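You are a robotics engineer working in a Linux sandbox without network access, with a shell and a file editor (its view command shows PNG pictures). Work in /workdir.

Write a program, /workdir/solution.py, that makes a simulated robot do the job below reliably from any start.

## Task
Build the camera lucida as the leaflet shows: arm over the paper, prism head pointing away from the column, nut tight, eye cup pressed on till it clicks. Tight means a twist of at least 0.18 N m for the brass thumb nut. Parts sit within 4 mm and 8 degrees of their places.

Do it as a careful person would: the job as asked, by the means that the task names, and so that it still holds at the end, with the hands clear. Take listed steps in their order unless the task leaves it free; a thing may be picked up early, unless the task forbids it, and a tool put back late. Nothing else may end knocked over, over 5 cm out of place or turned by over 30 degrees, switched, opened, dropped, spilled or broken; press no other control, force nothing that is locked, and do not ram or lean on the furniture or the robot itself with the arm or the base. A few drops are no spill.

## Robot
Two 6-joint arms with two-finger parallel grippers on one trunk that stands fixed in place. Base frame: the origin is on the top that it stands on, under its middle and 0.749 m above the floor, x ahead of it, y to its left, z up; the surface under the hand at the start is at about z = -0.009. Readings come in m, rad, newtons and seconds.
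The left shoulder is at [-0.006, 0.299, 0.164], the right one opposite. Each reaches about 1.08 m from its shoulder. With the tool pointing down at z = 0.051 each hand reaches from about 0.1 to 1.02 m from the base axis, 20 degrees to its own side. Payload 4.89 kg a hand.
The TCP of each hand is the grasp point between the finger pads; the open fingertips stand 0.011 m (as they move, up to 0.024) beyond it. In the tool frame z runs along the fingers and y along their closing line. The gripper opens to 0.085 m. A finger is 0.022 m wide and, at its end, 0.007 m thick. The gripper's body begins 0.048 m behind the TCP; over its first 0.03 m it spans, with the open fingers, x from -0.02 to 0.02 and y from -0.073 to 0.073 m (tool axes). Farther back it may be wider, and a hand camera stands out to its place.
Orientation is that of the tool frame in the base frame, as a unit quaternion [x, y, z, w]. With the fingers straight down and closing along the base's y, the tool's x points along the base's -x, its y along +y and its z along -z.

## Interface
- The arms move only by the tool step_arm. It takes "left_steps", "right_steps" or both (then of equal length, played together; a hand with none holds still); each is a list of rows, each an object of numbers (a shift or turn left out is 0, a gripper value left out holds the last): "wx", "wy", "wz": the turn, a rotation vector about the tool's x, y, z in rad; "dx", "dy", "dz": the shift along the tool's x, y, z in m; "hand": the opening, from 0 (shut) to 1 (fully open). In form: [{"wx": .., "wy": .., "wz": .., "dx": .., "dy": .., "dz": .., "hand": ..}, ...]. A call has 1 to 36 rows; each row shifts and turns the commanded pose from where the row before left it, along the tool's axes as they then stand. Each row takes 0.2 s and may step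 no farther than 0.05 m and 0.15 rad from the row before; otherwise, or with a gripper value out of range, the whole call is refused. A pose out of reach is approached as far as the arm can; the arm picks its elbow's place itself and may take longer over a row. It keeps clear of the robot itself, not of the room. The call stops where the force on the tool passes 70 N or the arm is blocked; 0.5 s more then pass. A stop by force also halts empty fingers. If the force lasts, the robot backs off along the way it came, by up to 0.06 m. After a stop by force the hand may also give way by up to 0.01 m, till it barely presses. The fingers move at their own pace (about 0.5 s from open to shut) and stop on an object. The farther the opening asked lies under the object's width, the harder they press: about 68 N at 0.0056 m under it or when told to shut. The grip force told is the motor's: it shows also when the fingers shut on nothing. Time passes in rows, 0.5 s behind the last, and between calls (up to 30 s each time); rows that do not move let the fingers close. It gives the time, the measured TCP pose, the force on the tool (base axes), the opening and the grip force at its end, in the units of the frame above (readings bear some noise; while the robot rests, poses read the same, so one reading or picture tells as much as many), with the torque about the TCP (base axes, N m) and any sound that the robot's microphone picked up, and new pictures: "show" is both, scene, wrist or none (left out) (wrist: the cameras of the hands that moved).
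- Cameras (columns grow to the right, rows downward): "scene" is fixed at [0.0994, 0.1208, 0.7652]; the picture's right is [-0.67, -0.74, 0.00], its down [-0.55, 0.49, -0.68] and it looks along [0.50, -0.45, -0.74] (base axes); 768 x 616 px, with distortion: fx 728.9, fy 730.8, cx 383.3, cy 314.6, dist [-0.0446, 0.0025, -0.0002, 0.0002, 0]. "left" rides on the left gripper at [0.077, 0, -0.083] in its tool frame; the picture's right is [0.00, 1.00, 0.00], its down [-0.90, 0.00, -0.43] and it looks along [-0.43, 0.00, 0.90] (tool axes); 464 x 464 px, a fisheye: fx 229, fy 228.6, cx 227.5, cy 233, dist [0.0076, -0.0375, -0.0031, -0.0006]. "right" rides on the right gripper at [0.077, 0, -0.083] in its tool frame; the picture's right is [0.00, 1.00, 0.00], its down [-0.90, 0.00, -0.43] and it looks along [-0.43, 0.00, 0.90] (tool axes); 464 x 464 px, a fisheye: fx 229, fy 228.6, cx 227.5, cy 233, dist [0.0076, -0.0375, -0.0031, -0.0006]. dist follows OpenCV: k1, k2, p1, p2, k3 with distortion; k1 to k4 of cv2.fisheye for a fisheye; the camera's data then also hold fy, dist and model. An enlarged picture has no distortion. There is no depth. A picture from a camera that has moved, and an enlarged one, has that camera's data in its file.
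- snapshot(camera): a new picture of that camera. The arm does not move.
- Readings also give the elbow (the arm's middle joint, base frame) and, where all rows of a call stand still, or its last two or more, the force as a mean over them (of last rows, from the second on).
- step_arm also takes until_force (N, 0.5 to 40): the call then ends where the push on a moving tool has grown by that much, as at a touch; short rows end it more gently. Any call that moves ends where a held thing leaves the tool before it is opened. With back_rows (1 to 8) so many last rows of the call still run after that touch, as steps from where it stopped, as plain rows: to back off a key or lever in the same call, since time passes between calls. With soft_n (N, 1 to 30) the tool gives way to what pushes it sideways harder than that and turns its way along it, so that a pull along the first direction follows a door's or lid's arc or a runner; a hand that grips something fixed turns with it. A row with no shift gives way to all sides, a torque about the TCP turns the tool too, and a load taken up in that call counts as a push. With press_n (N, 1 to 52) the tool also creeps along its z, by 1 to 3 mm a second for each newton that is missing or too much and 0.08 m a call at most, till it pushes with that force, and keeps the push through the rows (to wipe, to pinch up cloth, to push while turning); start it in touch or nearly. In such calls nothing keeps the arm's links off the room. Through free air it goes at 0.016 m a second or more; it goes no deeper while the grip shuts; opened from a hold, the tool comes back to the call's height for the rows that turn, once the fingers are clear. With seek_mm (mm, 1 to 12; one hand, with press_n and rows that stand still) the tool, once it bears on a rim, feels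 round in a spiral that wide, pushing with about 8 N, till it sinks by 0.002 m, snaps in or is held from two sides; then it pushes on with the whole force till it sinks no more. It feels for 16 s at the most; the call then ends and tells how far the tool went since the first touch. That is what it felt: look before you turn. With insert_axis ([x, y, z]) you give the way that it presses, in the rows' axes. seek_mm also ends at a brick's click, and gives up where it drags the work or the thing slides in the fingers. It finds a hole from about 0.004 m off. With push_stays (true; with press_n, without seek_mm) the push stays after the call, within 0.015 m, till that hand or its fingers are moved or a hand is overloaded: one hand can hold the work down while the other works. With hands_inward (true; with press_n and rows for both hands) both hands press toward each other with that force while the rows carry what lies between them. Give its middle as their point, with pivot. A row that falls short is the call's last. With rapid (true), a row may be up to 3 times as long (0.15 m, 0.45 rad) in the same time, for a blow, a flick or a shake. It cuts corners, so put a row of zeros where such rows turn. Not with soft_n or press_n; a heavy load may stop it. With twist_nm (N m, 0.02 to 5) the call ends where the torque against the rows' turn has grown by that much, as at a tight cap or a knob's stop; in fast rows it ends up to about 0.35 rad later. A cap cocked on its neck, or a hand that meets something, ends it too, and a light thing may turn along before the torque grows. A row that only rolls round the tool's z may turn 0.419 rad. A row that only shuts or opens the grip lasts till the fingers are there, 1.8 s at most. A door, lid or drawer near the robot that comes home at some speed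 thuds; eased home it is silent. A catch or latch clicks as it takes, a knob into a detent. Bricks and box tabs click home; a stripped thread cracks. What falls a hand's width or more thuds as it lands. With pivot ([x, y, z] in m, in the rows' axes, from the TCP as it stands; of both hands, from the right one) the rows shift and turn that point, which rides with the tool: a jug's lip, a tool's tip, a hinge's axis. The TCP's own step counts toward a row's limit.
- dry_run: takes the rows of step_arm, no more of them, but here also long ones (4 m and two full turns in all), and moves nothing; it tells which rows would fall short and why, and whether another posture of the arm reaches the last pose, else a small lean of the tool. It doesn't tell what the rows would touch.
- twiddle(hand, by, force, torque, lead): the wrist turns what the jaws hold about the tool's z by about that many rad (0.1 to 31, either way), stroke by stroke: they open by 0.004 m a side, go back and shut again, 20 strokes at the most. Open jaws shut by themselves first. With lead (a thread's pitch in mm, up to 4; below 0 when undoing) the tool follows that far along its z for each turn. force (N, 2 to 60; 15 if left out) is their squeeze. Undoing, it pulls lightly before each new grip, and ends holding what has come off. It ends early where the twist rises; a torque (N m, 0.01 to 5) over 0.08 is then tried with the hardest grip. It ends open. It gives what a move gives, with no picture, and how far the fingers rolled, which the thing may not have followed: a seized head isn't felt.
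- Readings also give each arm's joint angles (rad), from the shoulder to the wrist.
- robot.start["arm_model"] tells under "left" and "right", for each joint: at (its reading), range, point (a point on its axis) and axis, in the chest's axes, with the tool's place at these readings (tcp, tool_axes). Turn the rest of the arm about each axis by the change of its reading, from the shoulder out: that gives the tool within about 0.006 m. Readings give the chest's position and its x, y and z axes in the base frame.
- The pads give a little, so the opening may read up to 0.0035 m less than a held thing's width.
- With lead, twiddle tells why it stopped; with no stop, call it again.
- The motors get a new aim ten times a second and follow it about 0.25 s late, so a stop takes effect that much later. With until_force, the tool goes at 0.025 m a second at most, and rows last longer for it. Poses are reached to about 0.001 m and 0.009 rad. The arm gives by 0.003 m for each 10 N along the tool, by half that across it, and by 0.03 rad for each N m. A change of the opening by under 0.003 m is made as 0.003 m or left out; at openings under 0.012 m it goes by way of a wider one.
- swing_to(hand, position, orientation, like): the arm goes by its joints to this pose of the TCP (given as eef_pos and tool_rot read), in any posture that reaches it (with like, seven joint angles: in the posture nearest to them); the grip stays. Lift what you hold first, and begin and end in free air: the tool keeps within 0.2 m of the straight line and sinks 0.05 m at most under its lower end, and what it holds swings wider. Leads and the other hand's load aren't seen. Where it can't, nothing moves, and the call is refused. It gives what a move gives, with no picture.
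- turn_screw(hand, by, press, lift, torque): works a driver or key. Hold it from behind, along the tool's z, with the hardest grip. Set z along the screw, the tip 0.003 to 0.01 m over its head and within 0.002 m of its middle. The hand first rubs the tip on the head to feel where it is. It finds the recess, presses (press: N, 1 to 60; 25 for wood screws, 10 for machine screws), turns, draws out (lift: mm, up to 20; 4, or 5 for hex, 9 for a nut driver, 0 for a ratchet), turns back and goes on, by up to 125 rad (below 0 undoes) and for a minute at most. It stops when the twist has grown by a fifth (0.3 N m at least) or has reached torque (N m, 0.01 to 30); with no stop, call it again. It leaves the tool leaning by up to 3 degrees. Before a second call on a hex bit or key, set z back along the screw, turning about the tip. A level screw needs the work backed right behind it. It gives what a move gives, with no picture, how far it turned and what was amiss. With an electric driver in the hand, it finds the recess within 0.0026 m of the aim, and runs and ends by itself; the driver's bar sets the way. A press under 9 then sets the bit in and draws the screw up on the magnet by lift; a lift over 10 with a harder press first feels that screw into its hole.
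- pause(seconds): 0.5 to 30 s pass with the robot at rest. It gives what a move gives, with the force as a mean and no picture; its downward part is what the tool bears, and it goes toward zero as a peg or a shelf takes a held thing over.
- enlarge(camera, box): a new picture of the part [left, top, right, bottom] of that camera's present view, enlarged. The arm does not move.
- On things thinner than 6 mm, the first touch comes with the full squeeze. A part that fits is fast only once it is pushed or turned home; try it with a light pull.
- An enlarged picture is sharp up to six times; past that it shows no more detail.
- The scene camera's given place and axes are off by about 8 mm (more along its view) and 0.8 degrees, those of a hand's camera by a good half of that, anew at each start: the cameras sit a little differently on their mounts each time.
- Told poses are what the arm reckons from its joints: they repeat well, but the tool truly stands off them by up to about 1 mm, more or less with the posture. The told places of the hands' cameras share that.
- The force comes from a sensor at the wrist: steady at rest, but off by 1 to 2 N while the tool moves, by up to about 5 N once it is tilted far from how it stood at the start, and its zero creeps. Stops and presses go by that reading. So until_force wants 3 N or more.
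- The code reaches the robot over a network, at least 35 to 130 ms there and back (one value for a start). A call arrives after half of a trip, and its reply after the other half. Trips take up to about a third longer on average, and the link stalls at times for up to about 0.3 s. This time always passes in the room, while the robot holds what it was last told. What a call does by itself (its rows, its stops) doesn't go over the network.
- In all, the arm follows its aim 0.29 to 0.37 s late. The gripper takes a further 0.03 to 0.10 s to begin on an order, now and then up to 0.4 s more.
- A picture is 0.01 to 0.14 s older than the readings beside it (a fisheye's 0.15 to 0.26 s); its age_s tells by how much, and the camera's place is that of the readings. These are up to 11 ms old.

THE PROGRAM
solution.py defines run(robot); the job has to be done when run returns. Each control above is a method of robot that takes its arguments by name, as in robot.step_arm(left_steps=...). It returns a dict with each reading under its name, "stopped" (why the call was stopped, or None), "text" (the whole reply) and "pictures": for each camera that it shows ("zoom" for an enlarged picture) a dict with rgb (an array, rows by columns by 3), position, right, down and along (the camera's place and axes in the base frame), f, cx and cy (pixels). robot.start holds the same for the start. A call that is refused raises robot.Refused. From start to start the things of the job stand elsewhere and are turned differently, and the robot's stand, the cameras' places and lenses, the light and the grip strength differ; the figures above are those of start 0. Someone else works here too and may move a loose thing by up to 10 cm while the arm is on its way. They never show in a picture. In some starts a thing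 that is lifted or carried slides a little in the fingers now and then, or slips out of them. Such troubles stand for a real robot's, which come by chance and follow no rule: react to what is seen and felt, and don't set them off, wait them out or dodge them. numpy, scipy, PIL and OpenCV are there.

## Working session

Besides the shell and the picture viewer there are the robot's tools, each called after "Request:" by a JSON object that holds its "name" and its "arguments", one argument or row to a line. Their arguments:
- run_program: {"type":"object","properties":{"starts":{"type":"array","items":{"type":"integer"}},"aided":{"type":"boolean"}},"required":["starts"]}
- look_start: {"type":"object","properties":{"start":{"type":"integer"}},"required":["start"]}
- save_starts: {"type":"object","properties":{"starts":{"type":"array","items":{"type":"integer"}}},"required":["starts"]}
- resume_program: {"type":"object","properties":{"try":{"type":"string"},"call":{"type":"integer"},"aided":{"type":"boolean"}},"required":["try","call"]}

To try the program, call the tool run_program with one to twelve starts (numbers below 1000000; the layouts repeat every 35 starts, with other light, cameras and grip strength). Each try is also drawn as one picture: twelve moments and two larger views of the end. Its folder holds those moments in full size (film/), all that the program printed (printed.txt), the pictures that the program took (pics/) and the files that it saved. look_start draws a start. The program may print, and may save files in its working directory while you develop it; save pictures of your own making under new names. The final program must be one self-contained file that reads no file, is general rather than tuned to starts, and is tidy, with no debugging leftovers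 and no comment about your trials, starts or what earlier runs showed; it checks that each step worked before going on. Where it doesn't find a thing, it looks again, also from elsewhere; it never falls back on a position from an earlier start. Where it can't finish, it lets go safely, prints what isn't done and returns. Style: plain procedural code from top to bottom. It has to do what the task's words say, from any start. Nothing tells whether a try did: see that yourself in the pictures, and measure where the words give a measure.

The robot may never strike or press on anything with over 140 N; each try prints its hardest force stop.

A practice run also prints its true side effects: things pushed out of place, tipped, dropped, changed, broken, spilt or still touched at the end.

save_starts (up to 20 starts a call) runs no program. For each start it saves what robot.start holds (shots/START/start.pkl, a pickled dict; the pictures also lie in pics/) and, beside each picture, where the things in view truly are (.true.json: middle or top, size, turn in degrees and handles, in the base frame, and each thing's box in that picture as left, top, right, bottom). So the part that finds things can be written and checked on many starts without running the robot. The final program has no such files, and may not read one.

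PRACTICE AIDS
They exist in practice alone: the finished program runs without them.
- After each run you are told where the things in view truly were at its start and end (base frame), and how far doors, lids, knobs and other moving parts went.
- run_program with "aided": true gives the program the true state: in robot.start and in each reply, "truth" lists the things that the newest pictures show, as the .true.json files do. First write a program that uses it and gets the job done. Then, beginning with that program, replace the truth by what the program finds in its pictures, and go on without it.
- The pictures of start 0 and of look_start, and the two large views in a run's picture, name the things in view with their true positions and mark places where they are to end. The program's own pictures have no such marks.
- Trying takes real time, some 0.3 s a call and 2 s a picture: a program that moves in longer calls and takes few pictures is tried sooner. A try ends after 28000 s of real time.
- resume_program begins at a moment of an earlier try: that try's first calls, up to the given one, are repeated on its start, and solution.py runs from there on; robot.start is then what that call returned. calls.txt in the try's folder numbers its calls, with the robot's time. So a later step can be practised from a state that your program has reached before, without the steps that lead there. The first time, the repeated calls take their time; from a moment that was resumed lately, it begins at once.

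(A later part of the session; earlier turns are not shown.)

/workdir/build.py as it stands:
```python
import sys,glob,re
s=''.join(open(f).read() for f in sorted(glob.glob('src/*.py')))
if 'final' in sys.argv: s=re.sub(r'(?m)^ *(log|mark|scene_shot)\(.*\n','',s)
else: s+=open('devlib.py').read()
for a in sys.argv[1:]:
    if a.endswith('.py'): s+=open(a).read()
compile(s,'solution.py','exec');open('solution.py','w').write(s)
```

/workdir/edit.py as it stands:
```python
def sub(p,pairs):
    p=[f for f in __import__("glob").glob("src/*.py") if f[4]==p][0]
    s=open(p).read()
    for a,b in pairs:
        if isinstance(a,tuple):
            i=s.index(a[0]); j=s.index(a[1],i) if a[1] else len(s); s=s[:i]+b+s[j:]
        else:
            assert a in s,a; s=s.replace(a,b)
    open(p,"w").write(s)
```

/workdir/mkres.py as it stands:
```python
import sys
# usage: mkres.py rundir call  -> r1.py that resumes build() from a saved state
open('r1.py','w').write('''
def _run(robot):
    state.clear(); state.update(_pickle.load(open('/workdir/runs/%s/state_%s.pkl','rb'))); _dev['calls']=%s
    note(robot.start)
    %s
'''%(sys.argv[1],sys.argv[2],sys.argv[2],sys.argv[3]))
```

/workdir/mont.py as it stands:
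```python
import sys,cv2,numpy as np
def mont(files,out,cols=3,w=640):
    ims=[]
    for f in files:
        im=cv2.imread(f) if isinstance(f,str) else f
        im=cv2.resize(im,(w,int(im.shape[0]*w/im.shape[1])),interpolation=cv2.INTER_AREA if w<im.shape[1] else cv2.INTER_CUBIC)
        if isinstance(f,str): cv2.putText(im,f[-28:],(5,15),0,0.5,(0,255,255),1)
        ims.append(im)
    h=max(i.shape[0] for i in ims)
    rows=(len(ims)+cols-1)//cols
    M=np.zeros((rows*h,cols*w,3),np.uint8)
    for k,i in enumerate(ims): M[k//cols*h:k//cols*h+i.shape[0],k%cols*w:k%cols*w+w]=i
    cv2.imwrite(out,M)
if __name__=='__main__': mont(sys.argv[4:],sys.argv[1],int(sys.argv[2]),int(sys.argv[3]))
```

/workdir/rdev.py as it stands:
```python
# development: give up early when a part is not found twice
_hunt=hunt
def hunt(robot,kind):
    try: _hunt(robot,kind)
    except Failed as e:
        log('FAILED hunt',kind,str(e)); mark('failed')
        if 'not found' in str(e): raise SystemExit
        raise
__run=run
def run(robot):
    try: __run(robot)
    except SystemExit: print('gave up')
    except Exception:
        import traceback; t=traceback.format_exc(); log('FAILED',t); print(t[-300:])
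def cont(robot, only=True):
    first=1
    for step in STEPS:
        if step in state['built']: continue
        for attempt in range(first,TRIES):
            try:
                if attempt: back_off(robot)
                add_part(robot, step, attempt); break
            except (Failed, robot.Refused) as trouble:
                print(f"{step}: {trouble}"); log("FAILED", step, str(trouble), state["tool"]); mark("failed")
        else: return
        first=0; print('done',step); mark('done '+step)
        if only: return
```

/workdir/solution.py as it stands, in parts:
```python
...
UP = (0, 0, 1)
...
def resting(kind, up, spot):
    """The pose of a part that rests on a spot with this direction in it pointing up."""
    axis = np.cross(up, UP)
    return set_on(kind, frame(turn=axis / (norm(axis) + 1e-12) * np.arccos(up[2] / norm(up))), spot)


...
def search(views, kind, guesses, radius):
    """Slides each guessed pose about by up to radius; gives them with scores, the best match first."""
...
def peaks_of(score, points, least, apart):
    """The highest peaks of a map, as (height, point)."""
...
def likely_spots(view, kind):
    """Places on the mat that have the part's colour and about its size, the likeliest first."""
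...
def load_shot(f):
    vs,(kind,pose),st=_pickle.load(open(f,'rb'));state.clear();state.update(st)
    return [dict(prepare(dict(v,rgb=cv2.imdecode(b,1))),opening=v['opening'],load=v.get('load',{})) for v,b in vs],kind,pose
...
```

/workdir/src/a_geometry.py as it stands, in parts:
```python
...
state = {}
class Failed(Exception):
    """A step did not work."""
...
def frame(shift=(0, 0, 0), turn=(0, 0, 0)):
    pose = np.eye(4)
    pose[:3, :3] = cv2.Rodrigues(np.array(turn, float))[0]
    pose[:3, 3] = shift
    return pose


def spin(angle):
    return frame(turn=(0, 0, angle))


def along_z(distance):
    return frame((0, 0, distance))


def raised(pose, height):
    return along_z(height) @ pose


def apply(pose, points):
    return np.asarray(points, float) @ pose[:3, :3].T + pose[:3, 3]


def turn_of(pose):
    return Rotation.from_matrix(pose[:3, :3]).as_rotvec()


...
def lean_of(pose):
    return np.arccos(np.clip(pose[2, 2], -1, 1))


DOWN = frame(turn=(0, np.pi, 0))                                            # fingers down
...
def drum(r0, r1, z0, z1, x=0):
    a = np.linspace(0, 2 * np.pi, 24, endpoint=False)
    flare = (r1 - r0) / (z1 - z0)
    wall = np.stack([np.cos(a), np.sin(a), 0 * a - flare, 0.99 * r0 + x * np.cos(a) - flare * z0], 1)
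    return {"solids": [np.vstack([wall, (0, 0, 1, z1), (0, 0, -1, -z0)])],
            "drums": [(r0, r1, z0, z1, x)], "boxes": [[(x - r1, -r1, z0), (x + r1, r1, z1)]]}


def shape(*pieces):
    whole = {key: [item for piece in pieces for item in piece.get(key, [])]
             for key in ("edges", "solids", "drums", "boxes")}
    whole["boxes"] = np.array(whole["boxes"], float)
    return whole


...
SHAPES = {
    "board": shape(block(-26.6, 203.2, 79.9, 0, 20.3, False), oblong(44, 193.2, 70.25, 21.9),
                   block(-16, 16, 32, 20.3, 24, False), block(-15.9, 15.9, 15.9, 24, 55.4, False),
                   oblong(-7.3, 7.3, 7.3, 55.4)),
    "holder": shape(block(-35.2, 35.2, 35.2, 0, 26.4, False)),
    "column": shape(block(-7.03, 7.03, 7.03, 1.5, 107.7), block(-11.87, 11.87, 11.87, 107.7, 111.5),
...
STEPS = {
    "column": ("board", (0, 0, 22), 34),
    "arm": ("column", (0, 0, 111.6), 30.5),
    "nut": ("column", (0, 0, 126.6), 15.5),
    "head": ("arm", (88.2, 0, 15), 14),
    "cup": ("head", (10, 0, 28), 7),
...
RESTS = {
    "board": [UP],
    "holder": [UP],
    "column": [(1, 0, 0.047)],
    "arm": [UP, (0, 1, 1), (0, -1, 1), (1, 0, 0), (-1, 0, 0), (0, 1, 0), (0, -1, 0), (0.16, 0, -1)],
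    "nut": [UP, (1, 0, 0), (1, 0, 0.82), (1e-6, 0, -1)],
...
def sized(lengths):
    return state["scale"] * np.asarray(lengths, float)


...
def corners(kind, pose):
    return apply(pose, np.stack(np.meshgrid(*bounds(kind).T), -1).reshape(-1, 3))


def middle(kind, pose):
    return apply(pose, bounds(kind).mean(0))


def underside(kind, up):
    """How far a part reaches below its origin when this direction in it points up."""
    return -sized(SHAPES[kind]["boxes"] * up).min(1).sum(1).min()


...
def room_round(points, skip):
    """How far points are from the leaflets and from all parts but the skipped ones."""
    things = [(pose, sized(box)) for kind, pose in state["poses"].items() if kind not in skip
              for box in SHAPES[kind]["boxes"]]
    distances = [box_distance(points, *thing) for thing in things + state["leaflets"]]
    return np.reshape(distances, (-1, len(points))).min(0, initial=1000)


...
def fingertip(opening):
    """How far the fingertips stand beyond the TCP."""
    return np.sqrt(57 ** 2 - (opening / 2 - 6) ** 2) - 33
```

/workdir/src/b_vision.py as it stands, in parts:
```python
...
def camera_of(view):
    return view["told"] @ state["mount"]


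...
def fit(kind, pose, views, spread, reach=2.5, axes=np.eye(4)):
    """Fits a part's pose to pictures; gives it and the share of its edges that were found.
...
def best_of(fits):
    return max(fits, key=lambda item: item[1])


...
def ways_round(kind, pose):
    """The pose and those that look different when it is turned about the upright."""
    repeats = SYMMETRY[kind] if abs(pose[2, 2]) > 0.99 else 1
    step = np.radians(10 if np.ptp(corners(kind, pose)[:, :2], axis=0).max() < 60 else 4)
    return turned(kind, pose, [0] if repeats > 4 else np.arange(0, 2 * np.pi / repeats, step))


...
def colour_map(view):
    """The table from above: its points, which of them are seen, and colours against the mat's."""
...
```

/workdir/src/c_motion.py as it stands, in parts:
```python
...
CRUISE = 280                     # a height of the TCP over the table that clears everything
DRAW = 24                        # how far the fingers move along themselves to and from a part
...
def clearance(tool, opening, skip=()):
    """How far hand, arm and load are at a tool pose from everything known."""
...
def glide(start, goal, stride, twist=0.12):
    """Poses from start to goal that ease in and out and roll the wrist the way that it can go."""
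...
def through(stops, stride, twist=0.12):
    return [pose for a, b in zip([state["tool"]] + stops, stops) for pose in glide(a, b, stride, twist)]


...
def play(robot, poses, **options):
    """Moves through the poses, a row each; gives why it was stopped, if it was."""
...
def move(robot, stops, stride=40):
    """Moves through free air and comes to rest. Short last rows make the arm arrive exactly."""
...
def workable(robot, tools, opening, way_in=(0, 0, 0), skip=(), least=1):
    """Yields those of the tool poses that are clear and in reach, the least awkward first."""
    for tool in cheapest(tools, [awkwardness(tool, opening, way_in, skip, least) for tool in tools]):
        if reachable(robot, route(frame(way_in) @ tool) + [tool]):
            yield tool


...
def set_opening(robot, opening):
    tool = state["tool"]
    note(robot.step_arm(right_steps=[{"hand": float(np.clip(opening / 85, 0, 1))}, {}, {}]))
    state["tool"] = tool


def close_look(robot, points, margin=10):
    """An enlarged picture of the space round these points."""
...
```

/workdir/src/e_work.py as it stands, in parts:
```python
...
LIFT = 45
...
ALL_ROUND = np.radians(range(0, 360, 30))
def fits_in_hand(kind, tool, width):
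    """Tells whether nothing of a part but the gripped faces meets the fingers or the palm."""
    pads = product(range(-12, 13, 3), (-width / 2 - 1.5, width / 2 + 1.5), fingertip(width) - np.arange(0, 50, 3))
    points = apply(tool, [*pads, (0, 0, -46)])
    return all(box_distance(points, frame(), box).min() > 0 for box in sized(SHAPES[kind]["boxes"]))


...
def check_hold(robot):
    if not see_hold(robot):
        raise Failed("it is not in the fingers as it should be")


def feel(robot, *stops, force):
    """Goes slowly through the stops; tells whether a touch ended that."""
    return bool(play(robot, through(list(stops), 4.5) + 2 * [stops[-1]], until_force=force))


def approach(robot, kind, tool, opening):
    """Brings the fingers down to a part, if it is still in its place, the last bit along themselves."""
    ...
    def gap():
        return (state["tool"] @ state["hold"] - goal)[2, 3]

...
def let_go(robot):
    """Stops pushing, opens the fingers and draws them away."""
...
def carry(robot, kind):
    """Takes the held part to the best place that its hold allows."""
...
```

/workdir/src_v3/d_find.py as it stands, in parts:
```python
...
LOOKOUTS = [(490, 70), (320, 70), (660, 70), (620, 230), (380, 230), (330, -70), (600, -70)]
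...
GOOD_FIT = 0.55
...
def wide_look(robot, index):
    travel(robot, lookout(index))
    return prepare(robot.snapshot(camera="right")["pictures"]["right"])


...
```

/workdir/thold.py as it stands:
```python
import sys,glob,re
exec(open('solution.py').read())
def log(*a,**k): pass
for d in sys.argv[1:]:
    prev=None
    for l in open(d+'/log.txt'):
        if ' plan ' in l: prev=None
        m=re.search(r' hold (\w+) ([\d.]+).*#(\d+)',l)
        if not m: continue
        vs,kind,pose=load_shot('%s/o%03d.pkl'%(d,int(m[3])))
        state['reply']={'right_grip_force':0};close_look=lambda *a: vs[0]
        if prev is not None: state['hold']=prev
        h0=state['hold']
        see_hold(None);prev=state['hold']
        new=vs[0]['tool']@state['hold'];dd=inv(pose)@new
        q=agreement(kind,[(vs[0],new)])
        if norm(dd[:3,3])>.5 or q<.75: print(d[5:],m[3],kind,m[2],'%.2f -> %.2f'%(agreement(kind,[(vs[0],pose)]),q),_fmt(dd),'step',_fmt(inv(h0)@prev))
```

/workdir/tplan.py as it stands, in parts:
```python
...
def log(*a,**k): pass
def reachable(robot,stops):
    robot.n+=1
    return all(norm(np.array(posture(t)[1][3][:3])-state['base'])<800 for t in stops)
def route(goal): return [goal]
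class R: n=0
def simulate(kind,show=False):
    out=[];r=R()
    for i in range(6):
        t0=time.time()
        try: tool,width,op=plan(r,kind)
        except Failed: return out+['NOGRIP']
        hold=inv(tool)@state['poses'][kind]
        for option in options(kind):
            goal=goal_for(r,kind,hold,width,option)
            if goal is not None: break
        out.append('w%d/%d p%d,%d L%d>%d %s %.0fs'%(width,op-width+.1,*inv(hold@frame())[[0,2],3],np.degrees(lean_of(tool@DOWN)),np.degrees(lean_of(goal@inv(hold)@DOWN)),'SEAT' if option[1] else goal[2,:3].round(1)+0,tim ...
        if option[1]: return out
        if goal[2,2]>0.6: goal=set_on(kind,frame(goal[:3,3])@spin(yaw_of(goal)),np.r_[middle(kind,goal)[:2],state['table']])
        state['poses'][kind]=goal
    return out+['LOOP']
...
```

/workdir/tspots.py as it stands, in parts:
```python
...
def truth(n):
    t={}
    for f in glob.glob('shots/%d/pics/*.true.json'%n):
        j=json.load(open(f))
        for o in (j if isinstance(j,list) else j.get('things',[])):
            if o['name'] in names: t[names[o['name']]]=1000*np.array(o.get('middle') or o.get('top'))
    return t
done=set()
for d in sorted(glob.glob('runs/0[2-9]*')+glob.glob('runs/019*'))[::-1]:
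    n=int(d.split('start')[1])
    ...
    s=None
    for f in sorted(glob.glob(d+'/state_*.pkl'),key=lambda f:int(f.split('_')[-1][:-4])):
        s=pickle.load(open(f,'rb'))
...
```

```bash
cd /workdir && python3 -c "
import json,glob;j=json.load(open(glob.glob('shots/3/pics/*scene.true.json')[0]));print(str(j)[:260])"; sed -i "s/o.get('middle') or o.get('top')/[v for k,v in o.items() if isinstance(v,list)][0]/" tspots.py;  time (python3 tspots.py 0 > /tmp/1.txt & python3 tspots.py 1 > /tmp/2.txt; wait); sort -n /tmp/1.txt /tmp/2.txt
```

```text
{'time_s': 0.0, 'things': [{'name': 'lucida board', 'centre': [0.566, -0.324, 0.02], 'size': [0.218, 0.151, 0.053], 'yaw': 17.0, 'tilt': 0, 'foot_top_z': [-0.007, 0.046], 'box': [200, 334, 364, 493]}, {'name': 'brass column', 'centre': [0.763, -0.289, 0.066], 
0 holder 2/0 -/- 0/0 | arm 1/0 -/- 1/0 | nut 0/0 0/0 0/0 | head 0/0 0/0 -/- | cup 0/0 0/0 -/-
1 arm 0/0 -/- 1/0 | nut -/- 0/0 -/- | head 0/0 0/0 -/- | cup 0/0 0/0 0/0
3 arm 0/0 0/0 0/0 | nut 0/0 0/0 -/- | head 0/0 0/0 -/- | cup 0/0 0/0 -/-
4 holder 1/0 -/- 0/0 | arm -/- -/- 3/0 | nut -/- 0/0 -/- | head 0/0 0/0 -/- | cup 0/0 0/0 -/-
5 holder 0/0 -/- 0/0 | arm 0/0 -/- 0/0 | nut 0/0 -/- 0/0 | head 0/0 0/0 0/0 | cup 0/0 0/0 -/-
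6 holder 0/0 -/0 0/0 | arm 2/0 -/- 3/0 | nut 0/0 0/0 0/0 | head 0/0 -/- 2/0 | cup -/- 0/0 -/-
7 arm -/- -/- 0/0 | nut 0/0 -/- 0/0 | head 0/0 0/0 -/- | cup 0/0 -/- 0/0
8 holder -/- -/- 0/0 | arm 0/0 -/- 0/0 | nut 0/0 0/0 -/- | head 0/0 0/0 -/- | cup 0/0 0/0 -/-
9 arm 1/0 -/- 0/0 | nut 0/0 0/0 0/0 | head -/- 0/0 -/- | cup 0/0 0/0 0/0
10 arm -/- -/- 0/0 | nut 0/0 -/- 0/0 | head 0/0 0/0 -/- | cup 0/0 0/0 0/0
11 holder -/0 -/- 0/0 | arm 0/0 -/- 1/0 | nut -/- -/- 0/0 | head 0/0 -/- 0/0 | cup 0/0 0/0 0/0
12 holder 2/0 -/- 0/0 | arm 1/0 -/- 1/0 | nut 0/0 0/0 -/- | head -/- 0/0 -/- | cup 0/0 0/0 0/0
13 holder -/- -/- 0/0 | arm 0/1 -/- 4/0 | nut 0/0 0/0 -/- | head 0/0 0/0 -/- | cup 0/0 0/0 0/0
14 holder -/- -/- 0/0 | arm 1/0 -/- 1/0 | nut 0/0 0/0 -/- | head 0/0 0/0 1/0 | cup 0/0 0/0 -/-
15 holder 2/0 -/- 1/0 | arm -/- -/- 1/0 | nut 0/0 0/0 0/0 | head 0/0 0/0 -/- | cup 0/0 -/0 0/0
16 arm 0/0 1/0 2/0 | nut 0/0 0/0 -/- | head 0/0 0/0 -/- | cup 0/0 0/0 -/-
17 holder -/- -/- 0/0 | arm 1/0 -/- 1/0 | nut 0/0 0/0 0/0 | head 0/0 0/0 -/- | cup 0/0 -/- 0/0
18 holder -/- -/- 2/0 | arm 1/0 -/- 0/0 | nut 0/0 0/0 -/- | head 0/0 0/0 -/- | cup 0/0 0/0 -/-
19 holder 0/0 -/- 1/0 | arm 0/0 -/- 3/0 | nut 0/0 -/- 0/0 | head 0/0 0/0 -/- | cup 0/0 0/0 -/-
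20 arm 0/0 -/- 0/0 | nut -/- -/- -/- | head 0/0 -/- 0/0 | cup 0/0 0/0 0/0
real	1m3.673s
user	2m1.931s
sys	0m3.042s
```

```bash
cd /workdir && cat > tcol.py <<'EOF'
src=open('tspots.py').read()
exec(src[:src.index('done=set()')])
done=set()
for d in sorted(glob.glob('runs/0[2-9]*')+glob.glob('runs/019*'))[::-1]:
    n=int(d.split('start')[1])
    if n in done or n>39: continue
    s=None
    for f in sorted(glob.glob(d+'/state_*.pkl'),key=lambda f:int(f.split('_')[-1][:-4])):
        s=pickle.load(open(f,'rb'))
        if s['before']: break
    if not s or not s['before'] or len(s['built'])>1: continue
    done.add(n);state.clear();state.update(s);T=truth(n);out=[]
    for kind,r in (('holder',22),('arm',8),('nut',9),('head',12),('cup',9)):
        p=middle(kind,s['poses'][kind]) if kind in s['poses'] else T[kind]
        v=min(s['before'],key=lambda v:norm(camera_of(v)[:2,3]-p[:2]))
        pts,seen,a,b,c=colour_map(v);m=norm(pts[...,:2]-p[:2],axis=2)<r
        out.append('%s %5.2f %5.2f %5.2f'%(kind[:2],*[np.median(x[m]) for x in(a,b,c)]))
    print('%2d'%n,' | '.join(out))
EOF
python3 tcol.py | sort -n
```

```text
 0 ho  0.31 -0.23  0.15 | ar  0.13  0.10  0.47 | nu  0.14 -0.06  0.46 | he  0.16  0.06 -0.39 | cu  1.04 -0.01 -1.00
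 1 ho  0.32 -0.20  0.08 | ar  0.15  0.13  0.44 | nu  0.27 -0.35  0.21 | he  0.18  0.14 -0.38 | cu  1.14  0.01 -1.04
 3 ho  0.31 -0.17  0.10 | ar  0.15  0.04  0.46 | nu  0.27 -0.29  0.17 | he  0.16  0.03 -0.56 | cu  1.23  0.10 -1.15
 4 ho  0.31 -0.24  0.10 | ar  0.18  0.04  0.48 | nu  0.25 -0.32  0.30 | he  0.14  0.08 -0.17 | cu  1.00 -0.17 -0.98
 5 ho  0.35 -0.25  0.39 | ar  0.09  0.05  0.22 | nu  0.30 -0.40  0.34 | he  0.17  0.14 -0.39 | cu  1.33 -0.10 -1.21
 6 ho  0.42 -0.19  0.01 | ar  0.18  0.05  0.51 | nu  0.35 -0.35  0.13 | he  0.19  0.13 -0.45 | cu  1.23  0.03 -1.26
 7 ho  0.32 -0.24  0.28 | ar  0.12  0.06  0.48 | nu  0.24 -0.31  0.34 | he  0.14  0.10 -0.42 | cu  1.28  0.18 -1.06
 8 ho  0.33 -0.15 -0.01 | ar  0.16  0.08  0.46 | nu  0.20 -0.28  0.28 | he  0.18  0.14 -0.35 | cu  1.39  0.15 -1.29
 9 ho  0.37 -0.26  0.04 | ar  0.19  0.07  0.20 | nu  0.19 -0.31  0.21 | he  0.21  0.10 -0.81 | cu  1.13 -0.25 -0.90
10 ho  0.34 -0.23  0.11 | ar  0.17 -0.01  0.50 | nu  0.24 -0.30  0.44 | he  0.18  0.06 -0.30 | cu  1.31 -0.13 -1.12
11 ho  0.35 -0.25  0.29 | ar  0.15  0.09  0.70 | nu  0.18 -0.03  0.72 | he  0.17  0.13 -0.17 | cu  1.29 -0.06 -1.13
12 ho  0.35 -0.16  0.23 | ar  0.18  0.11  0.60 | nu  0.19  0.02  0.57 | he  0.16  0.15 -0.53 | cu  1.18  0.09 -1.02
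13 ho  0.31 -0.25  0.13 | ar  0.12  0.00  0.52 | nu  0.14 -0.01  0.48 | he  0.17  0.15 -0.30 | cu  1.25 -0.11 -0.94
14 ho  0.35 -0.29  0.13 | ar  0.19 -0.01  0.52 | nu  0.18 -0.05  0.46 | he  0.19 -0.02 -0.30 | cu  1.09 -0.11 -1.02
15 ho  0.31 -0.22  0.12 | ar  0.16 -0.00  0.52 | nu  0.16 -0.02  0.49 | he  0.13  0.11 -0.36 | cu  1.22  0.17 -1.07
16 ho  0.40 -0.19 -0.01 | ar  0.21  0.17  0.34 | nu  0.19  0.03  0.22 | he  0.23  0.13 -0.80 | cu  1.10 -0.06 -1.04
17 ho  0.28 -0.24  0.20 | ar  0.11  0.05  0.46 | nu  0.11 -0.06  0.56 | he  0.10  0.10 -0.10 | cu  1.13 -0.20 -1.04
18 ho  0.32 -0.20  0.07 | ar  0.09  0.09  0.31 | nu  0.14 -0.17  0.25 | he  0.21  0.06 -0.38 | cu  1.17 -0.03 -1.11
19 ho  0.41 -0.23  0.13 | ar  0.19  0.11  0.64 | nu  0.30 -0.25  0.47 | he  0.23  0.17 -0.62 | cu  1.34  0.17 -1.05
20 ho  0.29 -0.24  0.11 | ar  0.17  0.02  0.57 | nu  0.23 -0.40  0.13 | he  0.17 -0.02 -0.26 | cu  1.27  0.07 -1.13
```

```bash
cd /workdir && cat > /tmp/t.py <<'EOF'
import pickle,glob,numpy as np,cv2
exec(open('solution.py').read())
f=sorted(glob.glob('runs/025_start20/state_*.pkl'),key=lambda f:int(f.split('_')[-1][:-4]))[-1]
state.update(pickle.load(open(f,'rb')))
ims=[]
for v in state['before'][:2]:
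    points, seen, redder, bluer, lighter = colour_map(v)
    colour = (redder > 0.08) & (redder < 0.55) & (lighter > -0.15);width=20
    mat = (abs(redder) < 0.09) & (abs(bluer) < 0.12)
    def share(mask, side): return cv2.blur(np.float32(mask & seen), (int(side / 2) | 1,) * 2)
    score = (share(colour, width) - share(colour, 2.6 * width)) * np.minimum(share(mat, 2 * width + 60), 0.35)
    m=norm(points[...,:2]-(329,-418),axis=2)<10
    print(score[m].max(),share(colour,width)[m].max(),share(colour,52)[m].mean(),share(mat,100)[m].mean(),[round(h,2) for h,_ in peaks_of(score.copy(),points,.05,18)])
    print(search([v],'nut',[resting('nut',UP,np.array([329,-418,state['table']]))],20)[0][0],[round(search([v],'nut',[resting('nut',UP,p)],20)[0][0],2) for p in likely_spots(v,'nut')])
    ims.append(np.uint8(np.dstack([mat&seen,mat&seen,colour&seen])*255))
cv2.imwrite('/tmp/m.png',np.hstack(ims))
EOF
python3 /tmp/t.py
```

```text
0.106790684 0.80991733 0.5019112 0.4546354 [0.19, 0.17, 0.16, 0.15, 0.15, 0.14, 0.14, 0.14]
0.5419212983627303 [np.float64(0.06), np.float64(0.23), np.float64(0.12), np.float64(0.16), np.float64(0.25), np.float64(0.15), np.float64(0.21), np.float64(0.05)]
0.14630254 0.9586777 0.4991579 0.5318986 [0.18, 0.18, 0.18, 0.17, 0.16, 0.16, 0.16, 0.16]
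0.48833430820936985 [np.float64(0.23), np.float64(0.09), np.float64(0.17), np.float64(0.16), np.float64(0.11), np.float64(0.08), np.float64(0.1), np.float64(0.1)]
```

View /tmp/m.png

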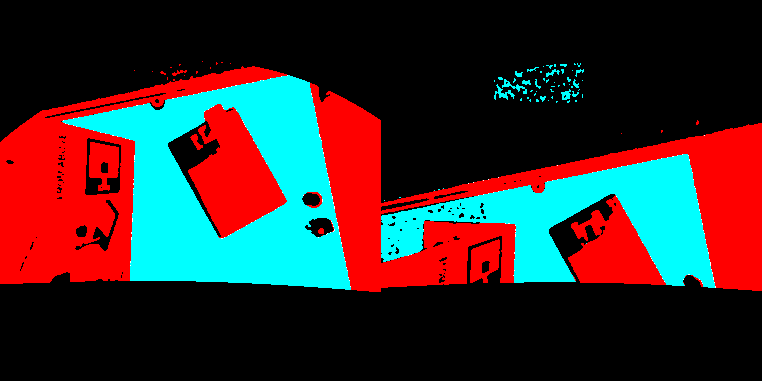

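```bash
cd /workdir && python3 - <<'EOF'
from edit import sub
sub('a',[
("shape(drum(8.2, 8.2, 0, 5.9), drum(13.05, 13.05, 5.9, 15), drum","shape(drum(13.05, 13.05, 5.9, 15), drum(8.2, 8.2, 0, 5.9), drum"),
])
sub('b',[
("while len(peaks) < 8 and","while len(peaks) < 40 and"),
(("def candidates(","ON_TABLE ="),'''def candidates(view, kind, rests):
    """Rough poses of a part that lies in one of these rests in a wide picture, the likeliest first."""
    spots = [spot for spot in likely_spots(view, kind)
             if kind == "board" or room_round([spot + (0, 0, 15)], [kind, *STEPS])[0] > 5]
    radius = 60 if kind in ("board", "column", "arm") else 20
    ranked = [search([view], kind, [pose for up in rests for pose in ways_round(kind, resting(kind, up, spot))], radius)[0]
              for spot in spots[:720 // radius]]
    return [item[1] for item in sorted(ranked, key=lambda item: -item[0])[:3] if item[0] > 0.25]


'''),
(("def distance_to(","def colour_map"),""),
('> state["table"] - 6\n','> state["table"] - 3\n'),
])
sub('d',[
("else candidates(view, kind):","else candidates(view, kind, [UP]):"),
(("    by_colour = (","    extent, tried"),'''    by_colour = (np.r_[middle(kind, pose)[:2], state["table"]] for index in range(len(LOOKOUTS))
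                 for pose in candidates(wide_look(robot, index), kind, RESTS[kind])[:2])
'''),
("""            if quality > GOOD_FIT:
                state["poses"][kind] = max(alike""","""            if quality > GOOD_FIT + 0.1:
                state["poses"][kind] = max(alike"""),
])
sub('c',[
("ROLL_LIMIT = 2.85","ROLL_LIMIT = 2.95"),
("NEAREST_WRIST = 200 ","NEAREST_WRIST = 235 "),
(("def route(","def awkwardness"),'''def routes(start, goal):
    """Yields the stops on ways to the goal, the lowest first. A load rises as late as it can."""
    def at(height, pose):
        return raised(pose, height - pose[2, 3])

    if state["held"] and goal[2, 3] > start[2, 3] + 30:
        for pose in glide(start, goal, 40, 1)[::-1]:
            yield [at(start[2, 3], pose), at(goal[2, 3], pose), goal]
    outside = glide(start, goal, 20, 0.2)
    outside = outside[len(outside) // 2]
    outward = (outside[:3, 3] - state["base"]) * (1, 1, 0)
    outside = frame(outward * (450 / norm(outward) - 1)) @ outside
    for level in max(start[2, 3], goal[2, 3]) + np.arange(0, 400, 40):
        first, last = ([at(level, end)] if level > end[2, 3] + 5 else [] for end in (start, goal))
        yield first + last + [goal]
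        yield first + [at(level, outside)] + last + [goal]
        if level > state["table"] + CRUISE + 90:
            return


def route(robot, goal, *onward):
    """The stops on the first way to the goal that is clear and in reach, or None."""
    start, opening = state["tool"], state["opening"]
    room = min(clearance(start, opening), clearance(goal, opening), 19)
    clear = (stops for needed in (room - 1, min(room, 8) - 5) for stops in routes(start, goal)
             if all(clearance(pose, opening) > needed for pose in through(stops, 15, 0.2)))
    return next((stops for stops in islice(clear, 4) if reachable(robot, stops + list(onward))), None)


def travel(robot, goal):
    stops = route(robot, goal)
    if stops is None:
        raise Failed("there is no clear way")
    move(robot, stops)


'''),
("if reachable(robot, route(frame(way_in) @ tool) + [tool]):","if route(robot, frame(way_in) @ tool, tool):"),
])
EOF
grep -n "distance_to" src/*.py; grep -h "hold cup" runs/022*/log.txt | awk '{print $8,$9}' | tr '\n' ';'
```

```text
23.10 3.30;23.10 3.40;23.10 3.30;23.10 3.40;25.20 17.20;25.20 18.20;25.20 17.80;25.20 18.30;24.00 4.10;24.00 3.80;24.00 4.00;24.00 3.80;24.00 5.00;24.00 4.80;24.00 4.80;24.00 5.40;24.40 20.10;24.40 20.30;24.40 20.50;24.40 21.10;24.70 5.90;24.70 5.70;24.70 5.60;24.70 5.40;
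```

```bash
cd /workdir && python3 - <<'EOF'
from edit import sub
sub('c',[
(("def routes(","def awkwardness"),'''def at_height(height, pose):
    return raised(pose, height - pose[2, 3])


def low_ways(start, goal):
    """Ways that keep a load low for as long as they can."""
    if state["held"] and goal[2, 3] > start[2, 3] + 30:
        for pose in glide(start, goal, 30, 1)[::-1]:
            yield [at_height(start[2, 3], pose), at_height(goal[2, 3], pose), goal]


def high_ways(start, goal, draw):
    """Ever higher ways, on which the hand leaves and arrives along its fingers for so far."""
    ends = [end @ along_z(-draw) for end in (start, goal)]
    for level in max(end[2, 3] for end in ends) + np.arange(0, 300, 40):
        over = [at_height(level, end) for end in ends if level > end[2, 3] + 5]
        yield [ends[0], *over, ends[1], goal] if draw else [*over, goal]


def route(robot, goal, *onward, room=18):
    """The stops on a way to the goal that is clear and in reach, or None."""
    start, opening = state["tool"], state["opening"]
    needed = min(clearance(start, opening) - 18, clearance(goal, opening) - 18, 0) + room - 2
    for ways in (low_ways(start, goal), high_ways(start, goal, 0), high_ways(start, goal, 110)):
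        clear = (stops for stops in ways if all(clearance(pose, opening) > needed for pose in through(stops, 15, 0.2)))
        stops = next(clear, None)
        if stops and reachable(robot, [*stops, *onward]):
            return stops
    return None


def travel(robot, goal):
    stops = route(robot, goal) or route(robot, goal, room=4)
    if not stops:
        raise Failed("there is no clear way")
    move(robot, stops)


'''),
])
sub('e',[
('''        if abs(y).max() < 0.75 and z.max() < 0.1 and room.min() > -6 and fits_in_hand(kind, tool, width):''',
'''        if abs(y).max() < 0.75 and z.max() < 0.1 and room.min() > least and fits_in_hand(kind, tool, width):'''),
('''    heights = ups @ point + [underside(kind, up) for up in ups]
''','''    heights = ups @ point + [underside(kind, up) for up in ups] + (0, 4 if kind == "nut" else 0)
    least = {"nut": 2.5, "cup": -2}.get(kind, -4)
'''),
('''    The fingertips reach as far past the grip's point as keeps them off the ground in each rest.
''','''    The fingertips reach as far past the grip's point as keeps them off the ground in each rest.
    A round part is squeezed out unless they get past its widest place; the nut is let go a little high.
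'''),
("""                if lean_of(goal @ tool @ DOWN) < option[2]]
        costs""","""                if lean_of(goal @ tool @ DOWN) < option[2] and allowed(pose @ tool)]
        costs"""),
("""            if (reachable(robot, route(raised(pose @ tool, LIFT)) + [pose @ tool])
""","""            if (route(robot, hover(kind, pose @ tool), pose @ tool @ along_z(-DRAW), pose @ tool)
"""),
("def plan(",'''def strayed(tool):
    """Tells whether a tool pose lies beyond the kit, where unknown things may stand."""
    return tool[0, 3] > state["far end"] + 60


def allowed(tool):
    """Rules out grips like one that has failed, and a hand that leans among unknown things."""
    return (not any(norm(turn_of(inv(other) @ tool)) < 0.5 and norm((other - tool)[:3, 3]) < 12 for other in state["barred"])
            and not (strayed(tool) and tool[2, 2] > -0.95 and tool[0, 2] < 3 * abs(tool[1, 2])))


def hover(kind, tool):
    """Where the hand waits before it goes down to a grip."""
    lowest = max(tool[2, 3] + LIFT + 90 * strayed(tool), corners(kind, state["poses"][kind])[:, 2].max() + 35)
    return at_height(lowest, tool @ along_z(-DRAW))


def plan('''),
('''    Gives the tool's pose, the part's width there and the opening to come with.
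''','''    Gives the tool's pose, the part's width there and the opening to come with, or None.
'''),
('''    raise Failed("there is no way to grip it")
''','''    return None
'''),
(("def see_hold(","def check_hold"),'''def see_hold(robot):
    """Measures how the held part sits in the fingers; tells whether it was seen there."""
    kind = state["held"]
    view = close_look(robot, corners(kind, state["tool"] @ state["hold"]), 20)
    tool = view["tool"]
    pose, quality = steady = fit(kind, tool @ state["hold"], [view], STEADY, 1.5, tool)
    if quality < 0.86:
        slid = best_of(fit(kind, tool @ frame((x, 0, z), (0, tilt, 0)) @ state["hold"], [view], SLID, axes=tool)
                       for x, z, tilt in product((0, -4, 4), (0, 4, 8), (0, -0.15, 0.15)))
        if slid[1] > quality + 0.06:
            pose, quality = fit(kind, slid[0], [view], SLID, 1.2, tool)
    log("hold", kind, quality, steady[1], "opening", state["opening"], state["reply"]["right_grip_force"], "change", inv(tool) @ pose @ inv(state["hold"]), shot=([view], kind, pose))
    if quality > 0.5:
        state["hold"] = inv(tool) @ pose
    return quality > 0.5


'''),
("IN_HAND = (3, 0.3, 3, 0.004, 0.08, 0.01)","STEADY = (0.8, 0.4, 0.8, 0.004, 0.012, 0.01)\nSLID = (3, 0.3, 3, 0.004, 0.08, 0.01)"),
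(("    pose, near = state[\"poses\"][kind], tool @","    view = close_look(robot, corners(kind, pose), 20)\n    seen"),'''    pose = state["poses"][kind]
    set_opening(robot, opening)
    travel(robot, hover(kind, tool))
'''),
('''    if feel(robot, near, tool, force=10):
''','''    if feel(robot, tool @ along_z(-DRAW), tool, force=10):
        state["barred"].append(tool)
'''),
(("def pick(","def check_board"),'''def drag_clear(robot, kind):
    """Draws a hemmed-in part toward free room, with the fingertips on its top."""
    pose = state["poses"][kind]
    points = apply(pose, sized(np.vstack(SHAPES[kind]["edges"])[:, :3]))
    shifts = [apply(spin(angle), (35, 0, 0)) for angle in ALL_ROUND]
    shift = max(shifts, key=lambda way: sum(room_round(points + k * way + (0, 0, 8), [kind]).min() / k for k in (0.3, 1)))
    centre = middle(kind, pose)[:2]
    top = points[norm(points[:, :2] - centre, axis=1) < 20, 2].max()
    tools = [frame((*centre, top + 3 + fingertip(13))) @ DOWN @ spin(angle) for angle in ALL_ROUND]
    for tool in filter(allowed, workable(robot, tools, 13, (0, 0, LIFT), [kind], -4)):
        approach(robot, kind, tool, 13)
        play(robot, [tool] * 6 + through([frame(shift) @ state["tool"]], 3), press_n=8)
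        log("drag", shift, state["tool"], tool, state["reply"])
        state["poses"][kind] = frame(shift) @ pose
        return let_go(robot)
    raise Failed("there is no way to grip it")


def pick(robot, kind):
    """Grips a part and lifts it; one that can't be gripped is only drawn clear."""
    grip = plan(robot, kind)
    if not grip:
        return drag_clear(robot, kind)
    tool, width, opening = grip
    approach(robot, kind, tool, opening)
    for squeeze in (4, 7) if kind == "cup" else (7,):
        if state["reply"]["right_grip_force"] < 10:
            set_opening(robot, width - squeeze)
    state.update(held=kind, hold=inv(state["tool"]) @ state["poses"][kind], clicked=False)
    if state["opening"] < width - 5 or not see_hold(robot):
        state["barred"].append(tool)
        let_go(robot)
        raise Failed("the fingers did not take it properly")
    move(robot, [raised(tool, LIFT + 90 * strayed(tool))])
    return check_hold(robot)


'''),
("norm(shift) > 1.5)","norm(shift) > 3)"),
(("    move(robot, [frame((depth + 7) * axis)","    if gap() > enough:\n        raise"),'''    for _ in range(3):
        move(robot, [frame((depth + 7) * axis) @ goal @ inv(state["hold"])])
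        check_hold(robot)
        if norm(turn_of(inv(goal) @ state["tool"] @ state["hold"])) < 0.025:
            break
    tool = frame((goal - state["tool"] @ state["hold"])[:3, 3]) @ state["tool"]
    for force in (5, 10) if depth else (5,):
        if gap() > enough or force == 5:
            if not play(robot, [frame(h * axis) @ tool for h in np.arange(gap() - 1, -12, -2)], until_force=force):
                raise Failed("nothing was felt under it")
            log("down", gap(), inv(goal) @ state["tool"] @ state["hold"], state["reply"]["right_contact_force"])
    if depth and gap() > enough:
        play(robot, [state["tool"]] * 10, press_n=12, seek_mm=3, insert_axis=(-axis @ tool[:3, :3]).tolist())
        log("seek", gap(), inv(goal) @ state["tool"] @ state["hold"], state["reply"])
'''),
("""            pick(robot, kind)
        carry(robot, kind)
""","""            pick(robot, kind)
        if state["held"]:
            carry(robot, kind)
"""),
("    for _ in range(5):\n        if not state[\"held\"]:","    for _ in range(6):\n        if not state[\"held\"]:"),
('''    move(robot, [raised(state["tool"], np.clip(state["table"] + CRUISE - state["tool"][2, 3], 0, 60))], 20)
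''','''    tool = state["tool"]
    up = raised(tool, np.clip(state["table"] + CRUISE - tool[2, 3], 0, 60))
    away = [up, frame((tool[:3, 3] - state["base"]) * (0.3, 0.3, 0)) @ up, tool @ along_z(-60)]
    away.sort(key=lambda pose: clearance(pose, state["opening"]) < 0)
    move(robot, [next((pose for pose in away if reachable(robot, [pose])), up)], 20)
'''),
('"before": [], "held"','"before": [], "barred": [], "held"'),
])
EOF
sed -i 's/def route(goal): return \[goal\]//; s/distance_to(.board.,p)/box_distance([p+(0,0,10)],state["poses"]["board"],bounds("board"))[0]/; s/^def simulate(kind,show=False):/def simulate(kind,show=False):\n    state["barred"]=[];state["tool"]=lookout(0);state["opening"]=85/' tplan.py
sed -i "s/    note(robot.start)/    state.setdefault('barred',[]); note(robot.start)/" mkres.py
python3 build.py rdev.py; python3 tplan.py; python3 thold.py runs/023* runs/024* runs/025_start{16,15} > /tmp/1.txt & python3 thold.py runs/022_start{0,13} runs/025_start{18,20} runs/019_start9 > /tmp/2.txt; wait; cat /tmp/1.txt /tmp/2.txt
```

```text
['w13/10 p38,6 L36>46 [0.  0.7 0.7] 1s', 'w24/10 p31,25 L0>0 SEAT 0s']
['w13/10 p-17,85 L27>60 SEAT 0s']
023_start5 3 arm 0.92 0.92 -> 0.92 <0.09 -1.62 0.00|-0.0 0.0 1.4> step <-0.18 -0.34 0.03|-0.1 0.0 -0.6>
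023_start5 4 arm 0.89 0.89 -> 0.91 <0.02 -0.53 -0.01|0.0 0.0 0.4> step <0.03 0.02 -0.09|0.0 0.0 0.0>
023_start5 5 arm 0.90 0.90 -> 0.90 <0.00 0.62 -0.01|-0.0 0.0 -0.5> step <-0.23 -0.13 0.38|0.1 -0.0 0.1>
023_start5 6 arm 0.93 0.93 -> 0.93 <-0.00 0.61 -0.03|-0.1 0.0 -0.5> step <-0.05 -0.10 0.44|0.2 -0.0 0.1>
023_start5 16 arm 0.81 0.72 -> 0.90 <-1.71 1.75 -0.24|-0.3 0.0 -4.7> step <0.09 -0.06 -0.13|-0.1 -0.0 -0.0>
023_start5 17 arm 0.90 0.79 -> 0.88 <0.20 -0.86 -0.01|-0.0 -0.0 -0.4> step <-0.18 0.00 0.04|0.0 -0.0 0.1>
023_start5 25 arm 0.84 0.67 -> 0.91 <-0.26 0.05 1.11|1.2 -0.1 0.3> step <0.03 0.74 -1.10|-0.2 0.1 -0.2>
023_start5 28 arm 0.90 0.68 -> 0.93 <-0.19 0.01 0.93|1.1 -0.1 0.4> step <-0.02 0.43 -0.83|-0.2 0.0 0.1>
023_start5 29 arm 0.86 0.63 -> 0.89 <-0.21 -0.08 1.37|1.7 -0.0 0.5> step <0.15 0.02 -0.19|-0.1 0.0 -0.0>
023_start5 30 arm 0.82 0.69 -> 0.87 <-1.22 0.01 0.63|4.9 0.0 0.3> step <-1.22 -0.01 1.07|3.0 0.0 0.0>
023_start5 32 arm 0.81 0.71 -> 0.88 <-1.14 -0.03 0.14|4.6 0.1 0.3> step <0.00 0.01 -0.10|-0.0 0.0 0.0>
023_start5 33 arm 0.82 0.71 -> 0.87 <-1.22 0.01 0.51|4.8 0.1 0.3> step <0.01 0.02 0.00|0.0 0.0 -0.0>
023_start5 37 arm 0.81 0.72 -> 0.88 <-1.12 -0.04 0.17|4.6 0.1 0.2> step <0.02 -0.04 -0.10|-0.1 0.0 0.0>
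023_start5 39 arm 0.89 0.76 -> 0.86 <-1.30 -0.02 0.87|5.2 0.1 0.1> step <-0.16 -0.02 0.31|0.2 0.0 -0.0>
024_start14 5 column 0.90 0.87 -> 0.89 <-0.94 0.25 -0.23|0.5 -0.1 -0.1> step <0.43 -0.22 -3.55|0.1 0.2 0.1>
024_start14 10 column 0.89 0.87 -> 0.86 <-1.42 0.39 0.21|0.7 -0.2 -0.1> step <0.83 0.29 -0.59|-0.4 -0.1 -0.0>
025_start16 34 column 0.88 0.89 -> 0.93 <-2.60 0.04 -0.46|2.5 -0.1 0.0> step <0.56 -0.36 -0.46|-0.2 0.1 -0.1>
025_start16 35 column 0.92 0.92 -> 0.93 <-3.02 -0.01 -0.63|2.9 -0.0 0.0> step <0.02 -0.03 -0.06|-0.1 -0.0 0.0>
025_start16 36 column 0.84 0.82 -> 0.88 <-1.27 0.04 -0.28|1.3 -0.0 0.0> step <1.39 -0.23 -0.06|-0.5 0.2 -0.1>
025_start16 38 column 0.82 0.82 -> 0.82 <3.00 -0.07 0.92|-3.3 0.1 -0.1> step <-0.04 0.03 0.03|0.0 0.0 -0.0>
025_start16 43 arm 0.89 0.89 -> 0.85 <-0.24 -0.09 0.54|0.3 0.0 0.0> step <-0.09 0.39 -0.66|-0.2 0.0 0.3>
025_start16 74 nut 0.47 0.47 -> 0.10 <-3.12 0.01 2.86|0.6 0.3 0.2> step <0.00 -0.00 0.00|-0.0 0.0 0.0>
025_start15 24 column 0.93 0.93 -> 0.93 <0.10 0.03 0.54|0.2 -0.0 -0.2> step <0.63 -0.03 -0.40|-0.5 0.0 0.1>
025_start15 34 column 0.69 0.69 -> 0.78 <0.93 -0.00 1.27|1.2 -0.1 0.0> step <0.20 0.14 0.12|0.1 -0.2 0.0>
025_start15 36 column 0.74 0.77 -> 0.88 <0.97 -0.07 -2.27|1.2 -0.0 0.0> step <-0.13 -0.01 -0.12|0.0 -0.1 0.0>
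025_start15 60 nut 0.89 0.89 -> 0.86 <-0.58 0.01 0.54|0.7 -0.0 0.0> step <0.18 1.07 -0.43|-0.3 0.0 -0.0>
022_start0 26 column 0.92 0.92 -> 0.92 <0.16 0.00 -0.49|0.2 0.0 0.0> step <-0.16 -0.00 0.14|-0.0 0.0 0.0>
022_start0 34 arm 0.84 0.76 -> 0.89 <-0.01 -0.73 0.03|0.0 0.0 0.6> step <0.41 -0.93 0.06|-0.1 -0.0 0.2>
025_start18 29 column 0.83 0.83 -> 0.86 <7.25 -0.20 -0.74|-5.8 0.2 0.1> step <-0.65 1.25 -0.56|0.2 -0.6 -0.3>
025_start18 30 column 0.87 0.87 -> 0.83 <2.50 -0.09 -0.76|0.2 0.2 -0.0> step <-0.46 0.32 0.01|0.1 -0.1 -0.1>
025_start18 31 column 0.80 0.82 -> 0.89 <-6.79 -0.12 2.46|8.5 0.3 -0.1> step <0.20 0.17 -1.16|0.1 -0.1 -0.1>
025_start18 33 column 0.89 0.89 -> 0.85 <-6.64 -0.18 2.33|5.5 0.2 -0.1> step <0.31 -0.04 -0.03|-0.1 0.0 0.0>
025_start18 36 column 0.88 0.88 -> 0.89 <-4.40 -0.10 1.15|4.8 0.1 -0.1> step <-1.32 0.02 -0.12|2.5 0.0 -0.0>
025_start18 38 column 0.80 0.83 -> 0.83 <-11.62 -0.11 4.59|10.2 0.2 -0.1> step <-0.38 0.14 -0.08|0.0 -0.1 -0.0>
025_start18 41 column 0.80 0.81 -> 0.82 <-8.07 -0.01 2.57|4.2 0.0 -0.1> step <5.60 -0.08 -2.87|0.4 0.1 0.0>
025_start18 43 column 0.77 0.72 -> 0.86 <-3.29 -0.18 1.18|-1.4 0.1 0.0> step <-0.33 -0.12 -0.34|0.0 0.0 0.0>
025_start18 46 column 0.79 0.79 -> 0.80 <-2.08 -0.02 0.90|-1.0 -0.1 -0.1> step <2.95 0.24 -0.25|-4.3 -0.3 -0.1>
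025_start18 48 column 0.76 0.73 -> 0.81 <-1.92 0.10 0.91|-1.0 -0.2 -0.1> step <-0.34 0.06 -0.13|0.1 -0.0 -0.0>
025_start20 79 arm 0.89 0.89 -> 0.88 <0.10 -0.02 -0.52|-0.4 0.0 0.0> step <-0.08 0.20 0.49|0.4 -0.0 -0.1>
019_start9 19 column 0.97 0.97 -> 0.97 <0.06 0.98 0.60|-0.0 -0.2 0.0> step <0.09 -1.04 -0.48|0.2 0.6 0.1>
019_start9 20 column 0.93 0.93 -> 0.93 <0.04 0.20 0.57|-0.0 0.2 0.0> step <-0.06 0.04 -0.28|0.0 -0.1 -0.0>
019_start9 21 column 0.91 0.92 -> 0.92 <0.01 0.20 0.82|0.0 0.3 0.0> step <-0.03 -0.17 -0.60|0.0 -0.2 0.0>
019_start9 23 column 0.91 0.92 -> 0.92 <0.01 0.23 0.65|0.0 0.2 0.0> step <0.06 0.09 -0.30|-0.0 -0.2 0.0>
019_start9 28 arm 0.89 0.65 -> 0.89 <0.50 0.07 0.27|0.1 0.0 -0.1> step <0.51 0.15 0.36|0.1 0.0 -0.2>
019_start9 29 arm 0.85 0.66 -> 0.90 <0.53 -0.16 0.43|0.1 0.0 0.1> step <-0.10 -0.05 0.01|0.1 0.0 0.1>
019_start9 30 arm 0.90 0.63 -> 0.92 <0.77 -0.16 0.55|-0.1 0.0 0.1> step <-0.11 0.03 0.05|0.2 0.0 -0.1>
019_start9 32 arm 0.90 0.62 -> 0.92 <0.73 -0.15 0.55|-0.1 0.0 0.1> step <-0.03 0.00 -0.06|-0.0 0.0 -0.0>
```

```bash
cd /workdir && python3 mont.py /tmp/m.jpg 4 450 runs/025_start18/o0{29,41,46,48}.jpg
```

```text
(no output)
```

View /tmp/m.jpg

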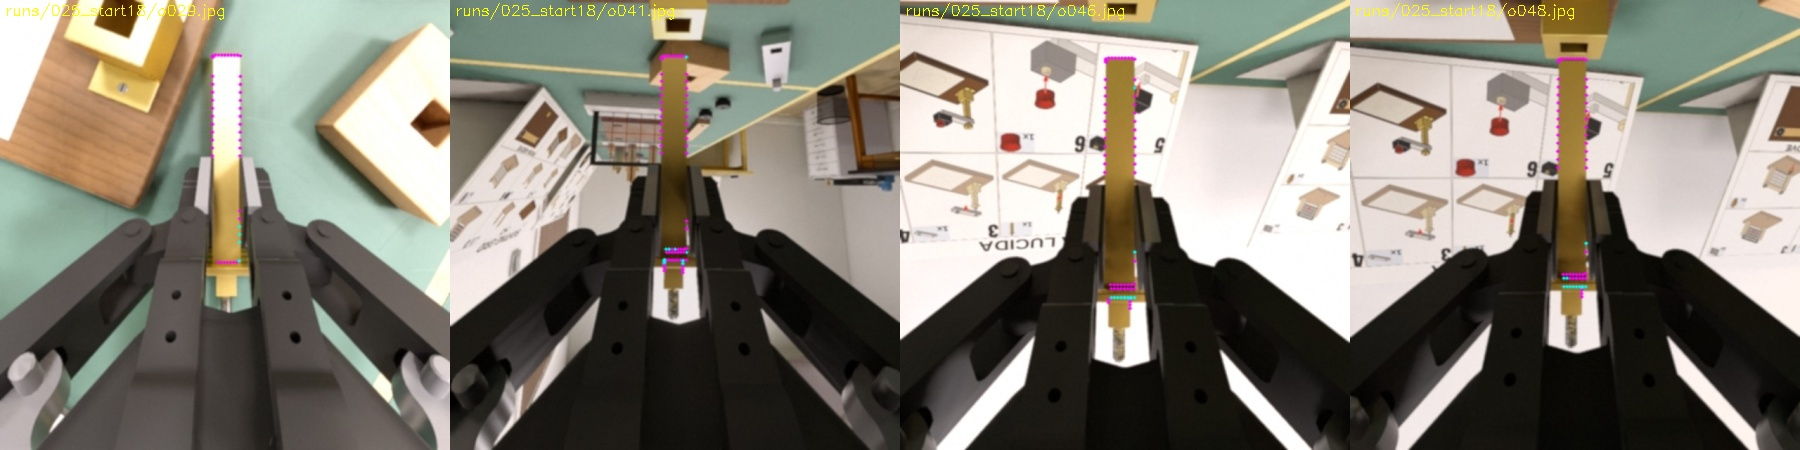

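```bash
cd /workdir && cat > /tmp/t.py <<'EOF'
exec(open('solution.py').read())
for f,pts in (('runs/025_start18/o046.pkl',[(1103-900,359),(1122-900,367),(1142-900,359),(1099-900,300),(1145-900,300)]),('runs/023_start5/o029.pkl',[(190,376),(232,391),(277,376)])):
    vs,kind,pose=load_shot(f);v=vs[0];C=inv(v['tool'])@camera_of(v);k=v['rgb'].shape[0]/450
    for u,w in pts:
        d=C[:3,:3]@[(u*k-v['cx'])/v['f'],(w*k-v['cy'])/v['f'],1]
        print(v['opening'],(C[:3,3]+d*(20-C[0,3])/d[0]).round(1))
EOF
python3 /tmp/t.py
```

```text
13.299999999999999 [ 20.   -4.3 -54.7]
13.299999999999999 [ 20.   -0.7 -56.2]
13.299999999999999 [ 20.    3.2 -54.8]
13.299999999999999 [ 20.   -5.6 -41.8]
13.299999999999999 [ 20.    4.9 -41.8]
24.299999999999997 [ 20.   -4.7 -52.1]
24.299999999999997 [ 20.    1.4 -53.9]
24.299999999999997 [ 20.    7.9 -52.1]
```

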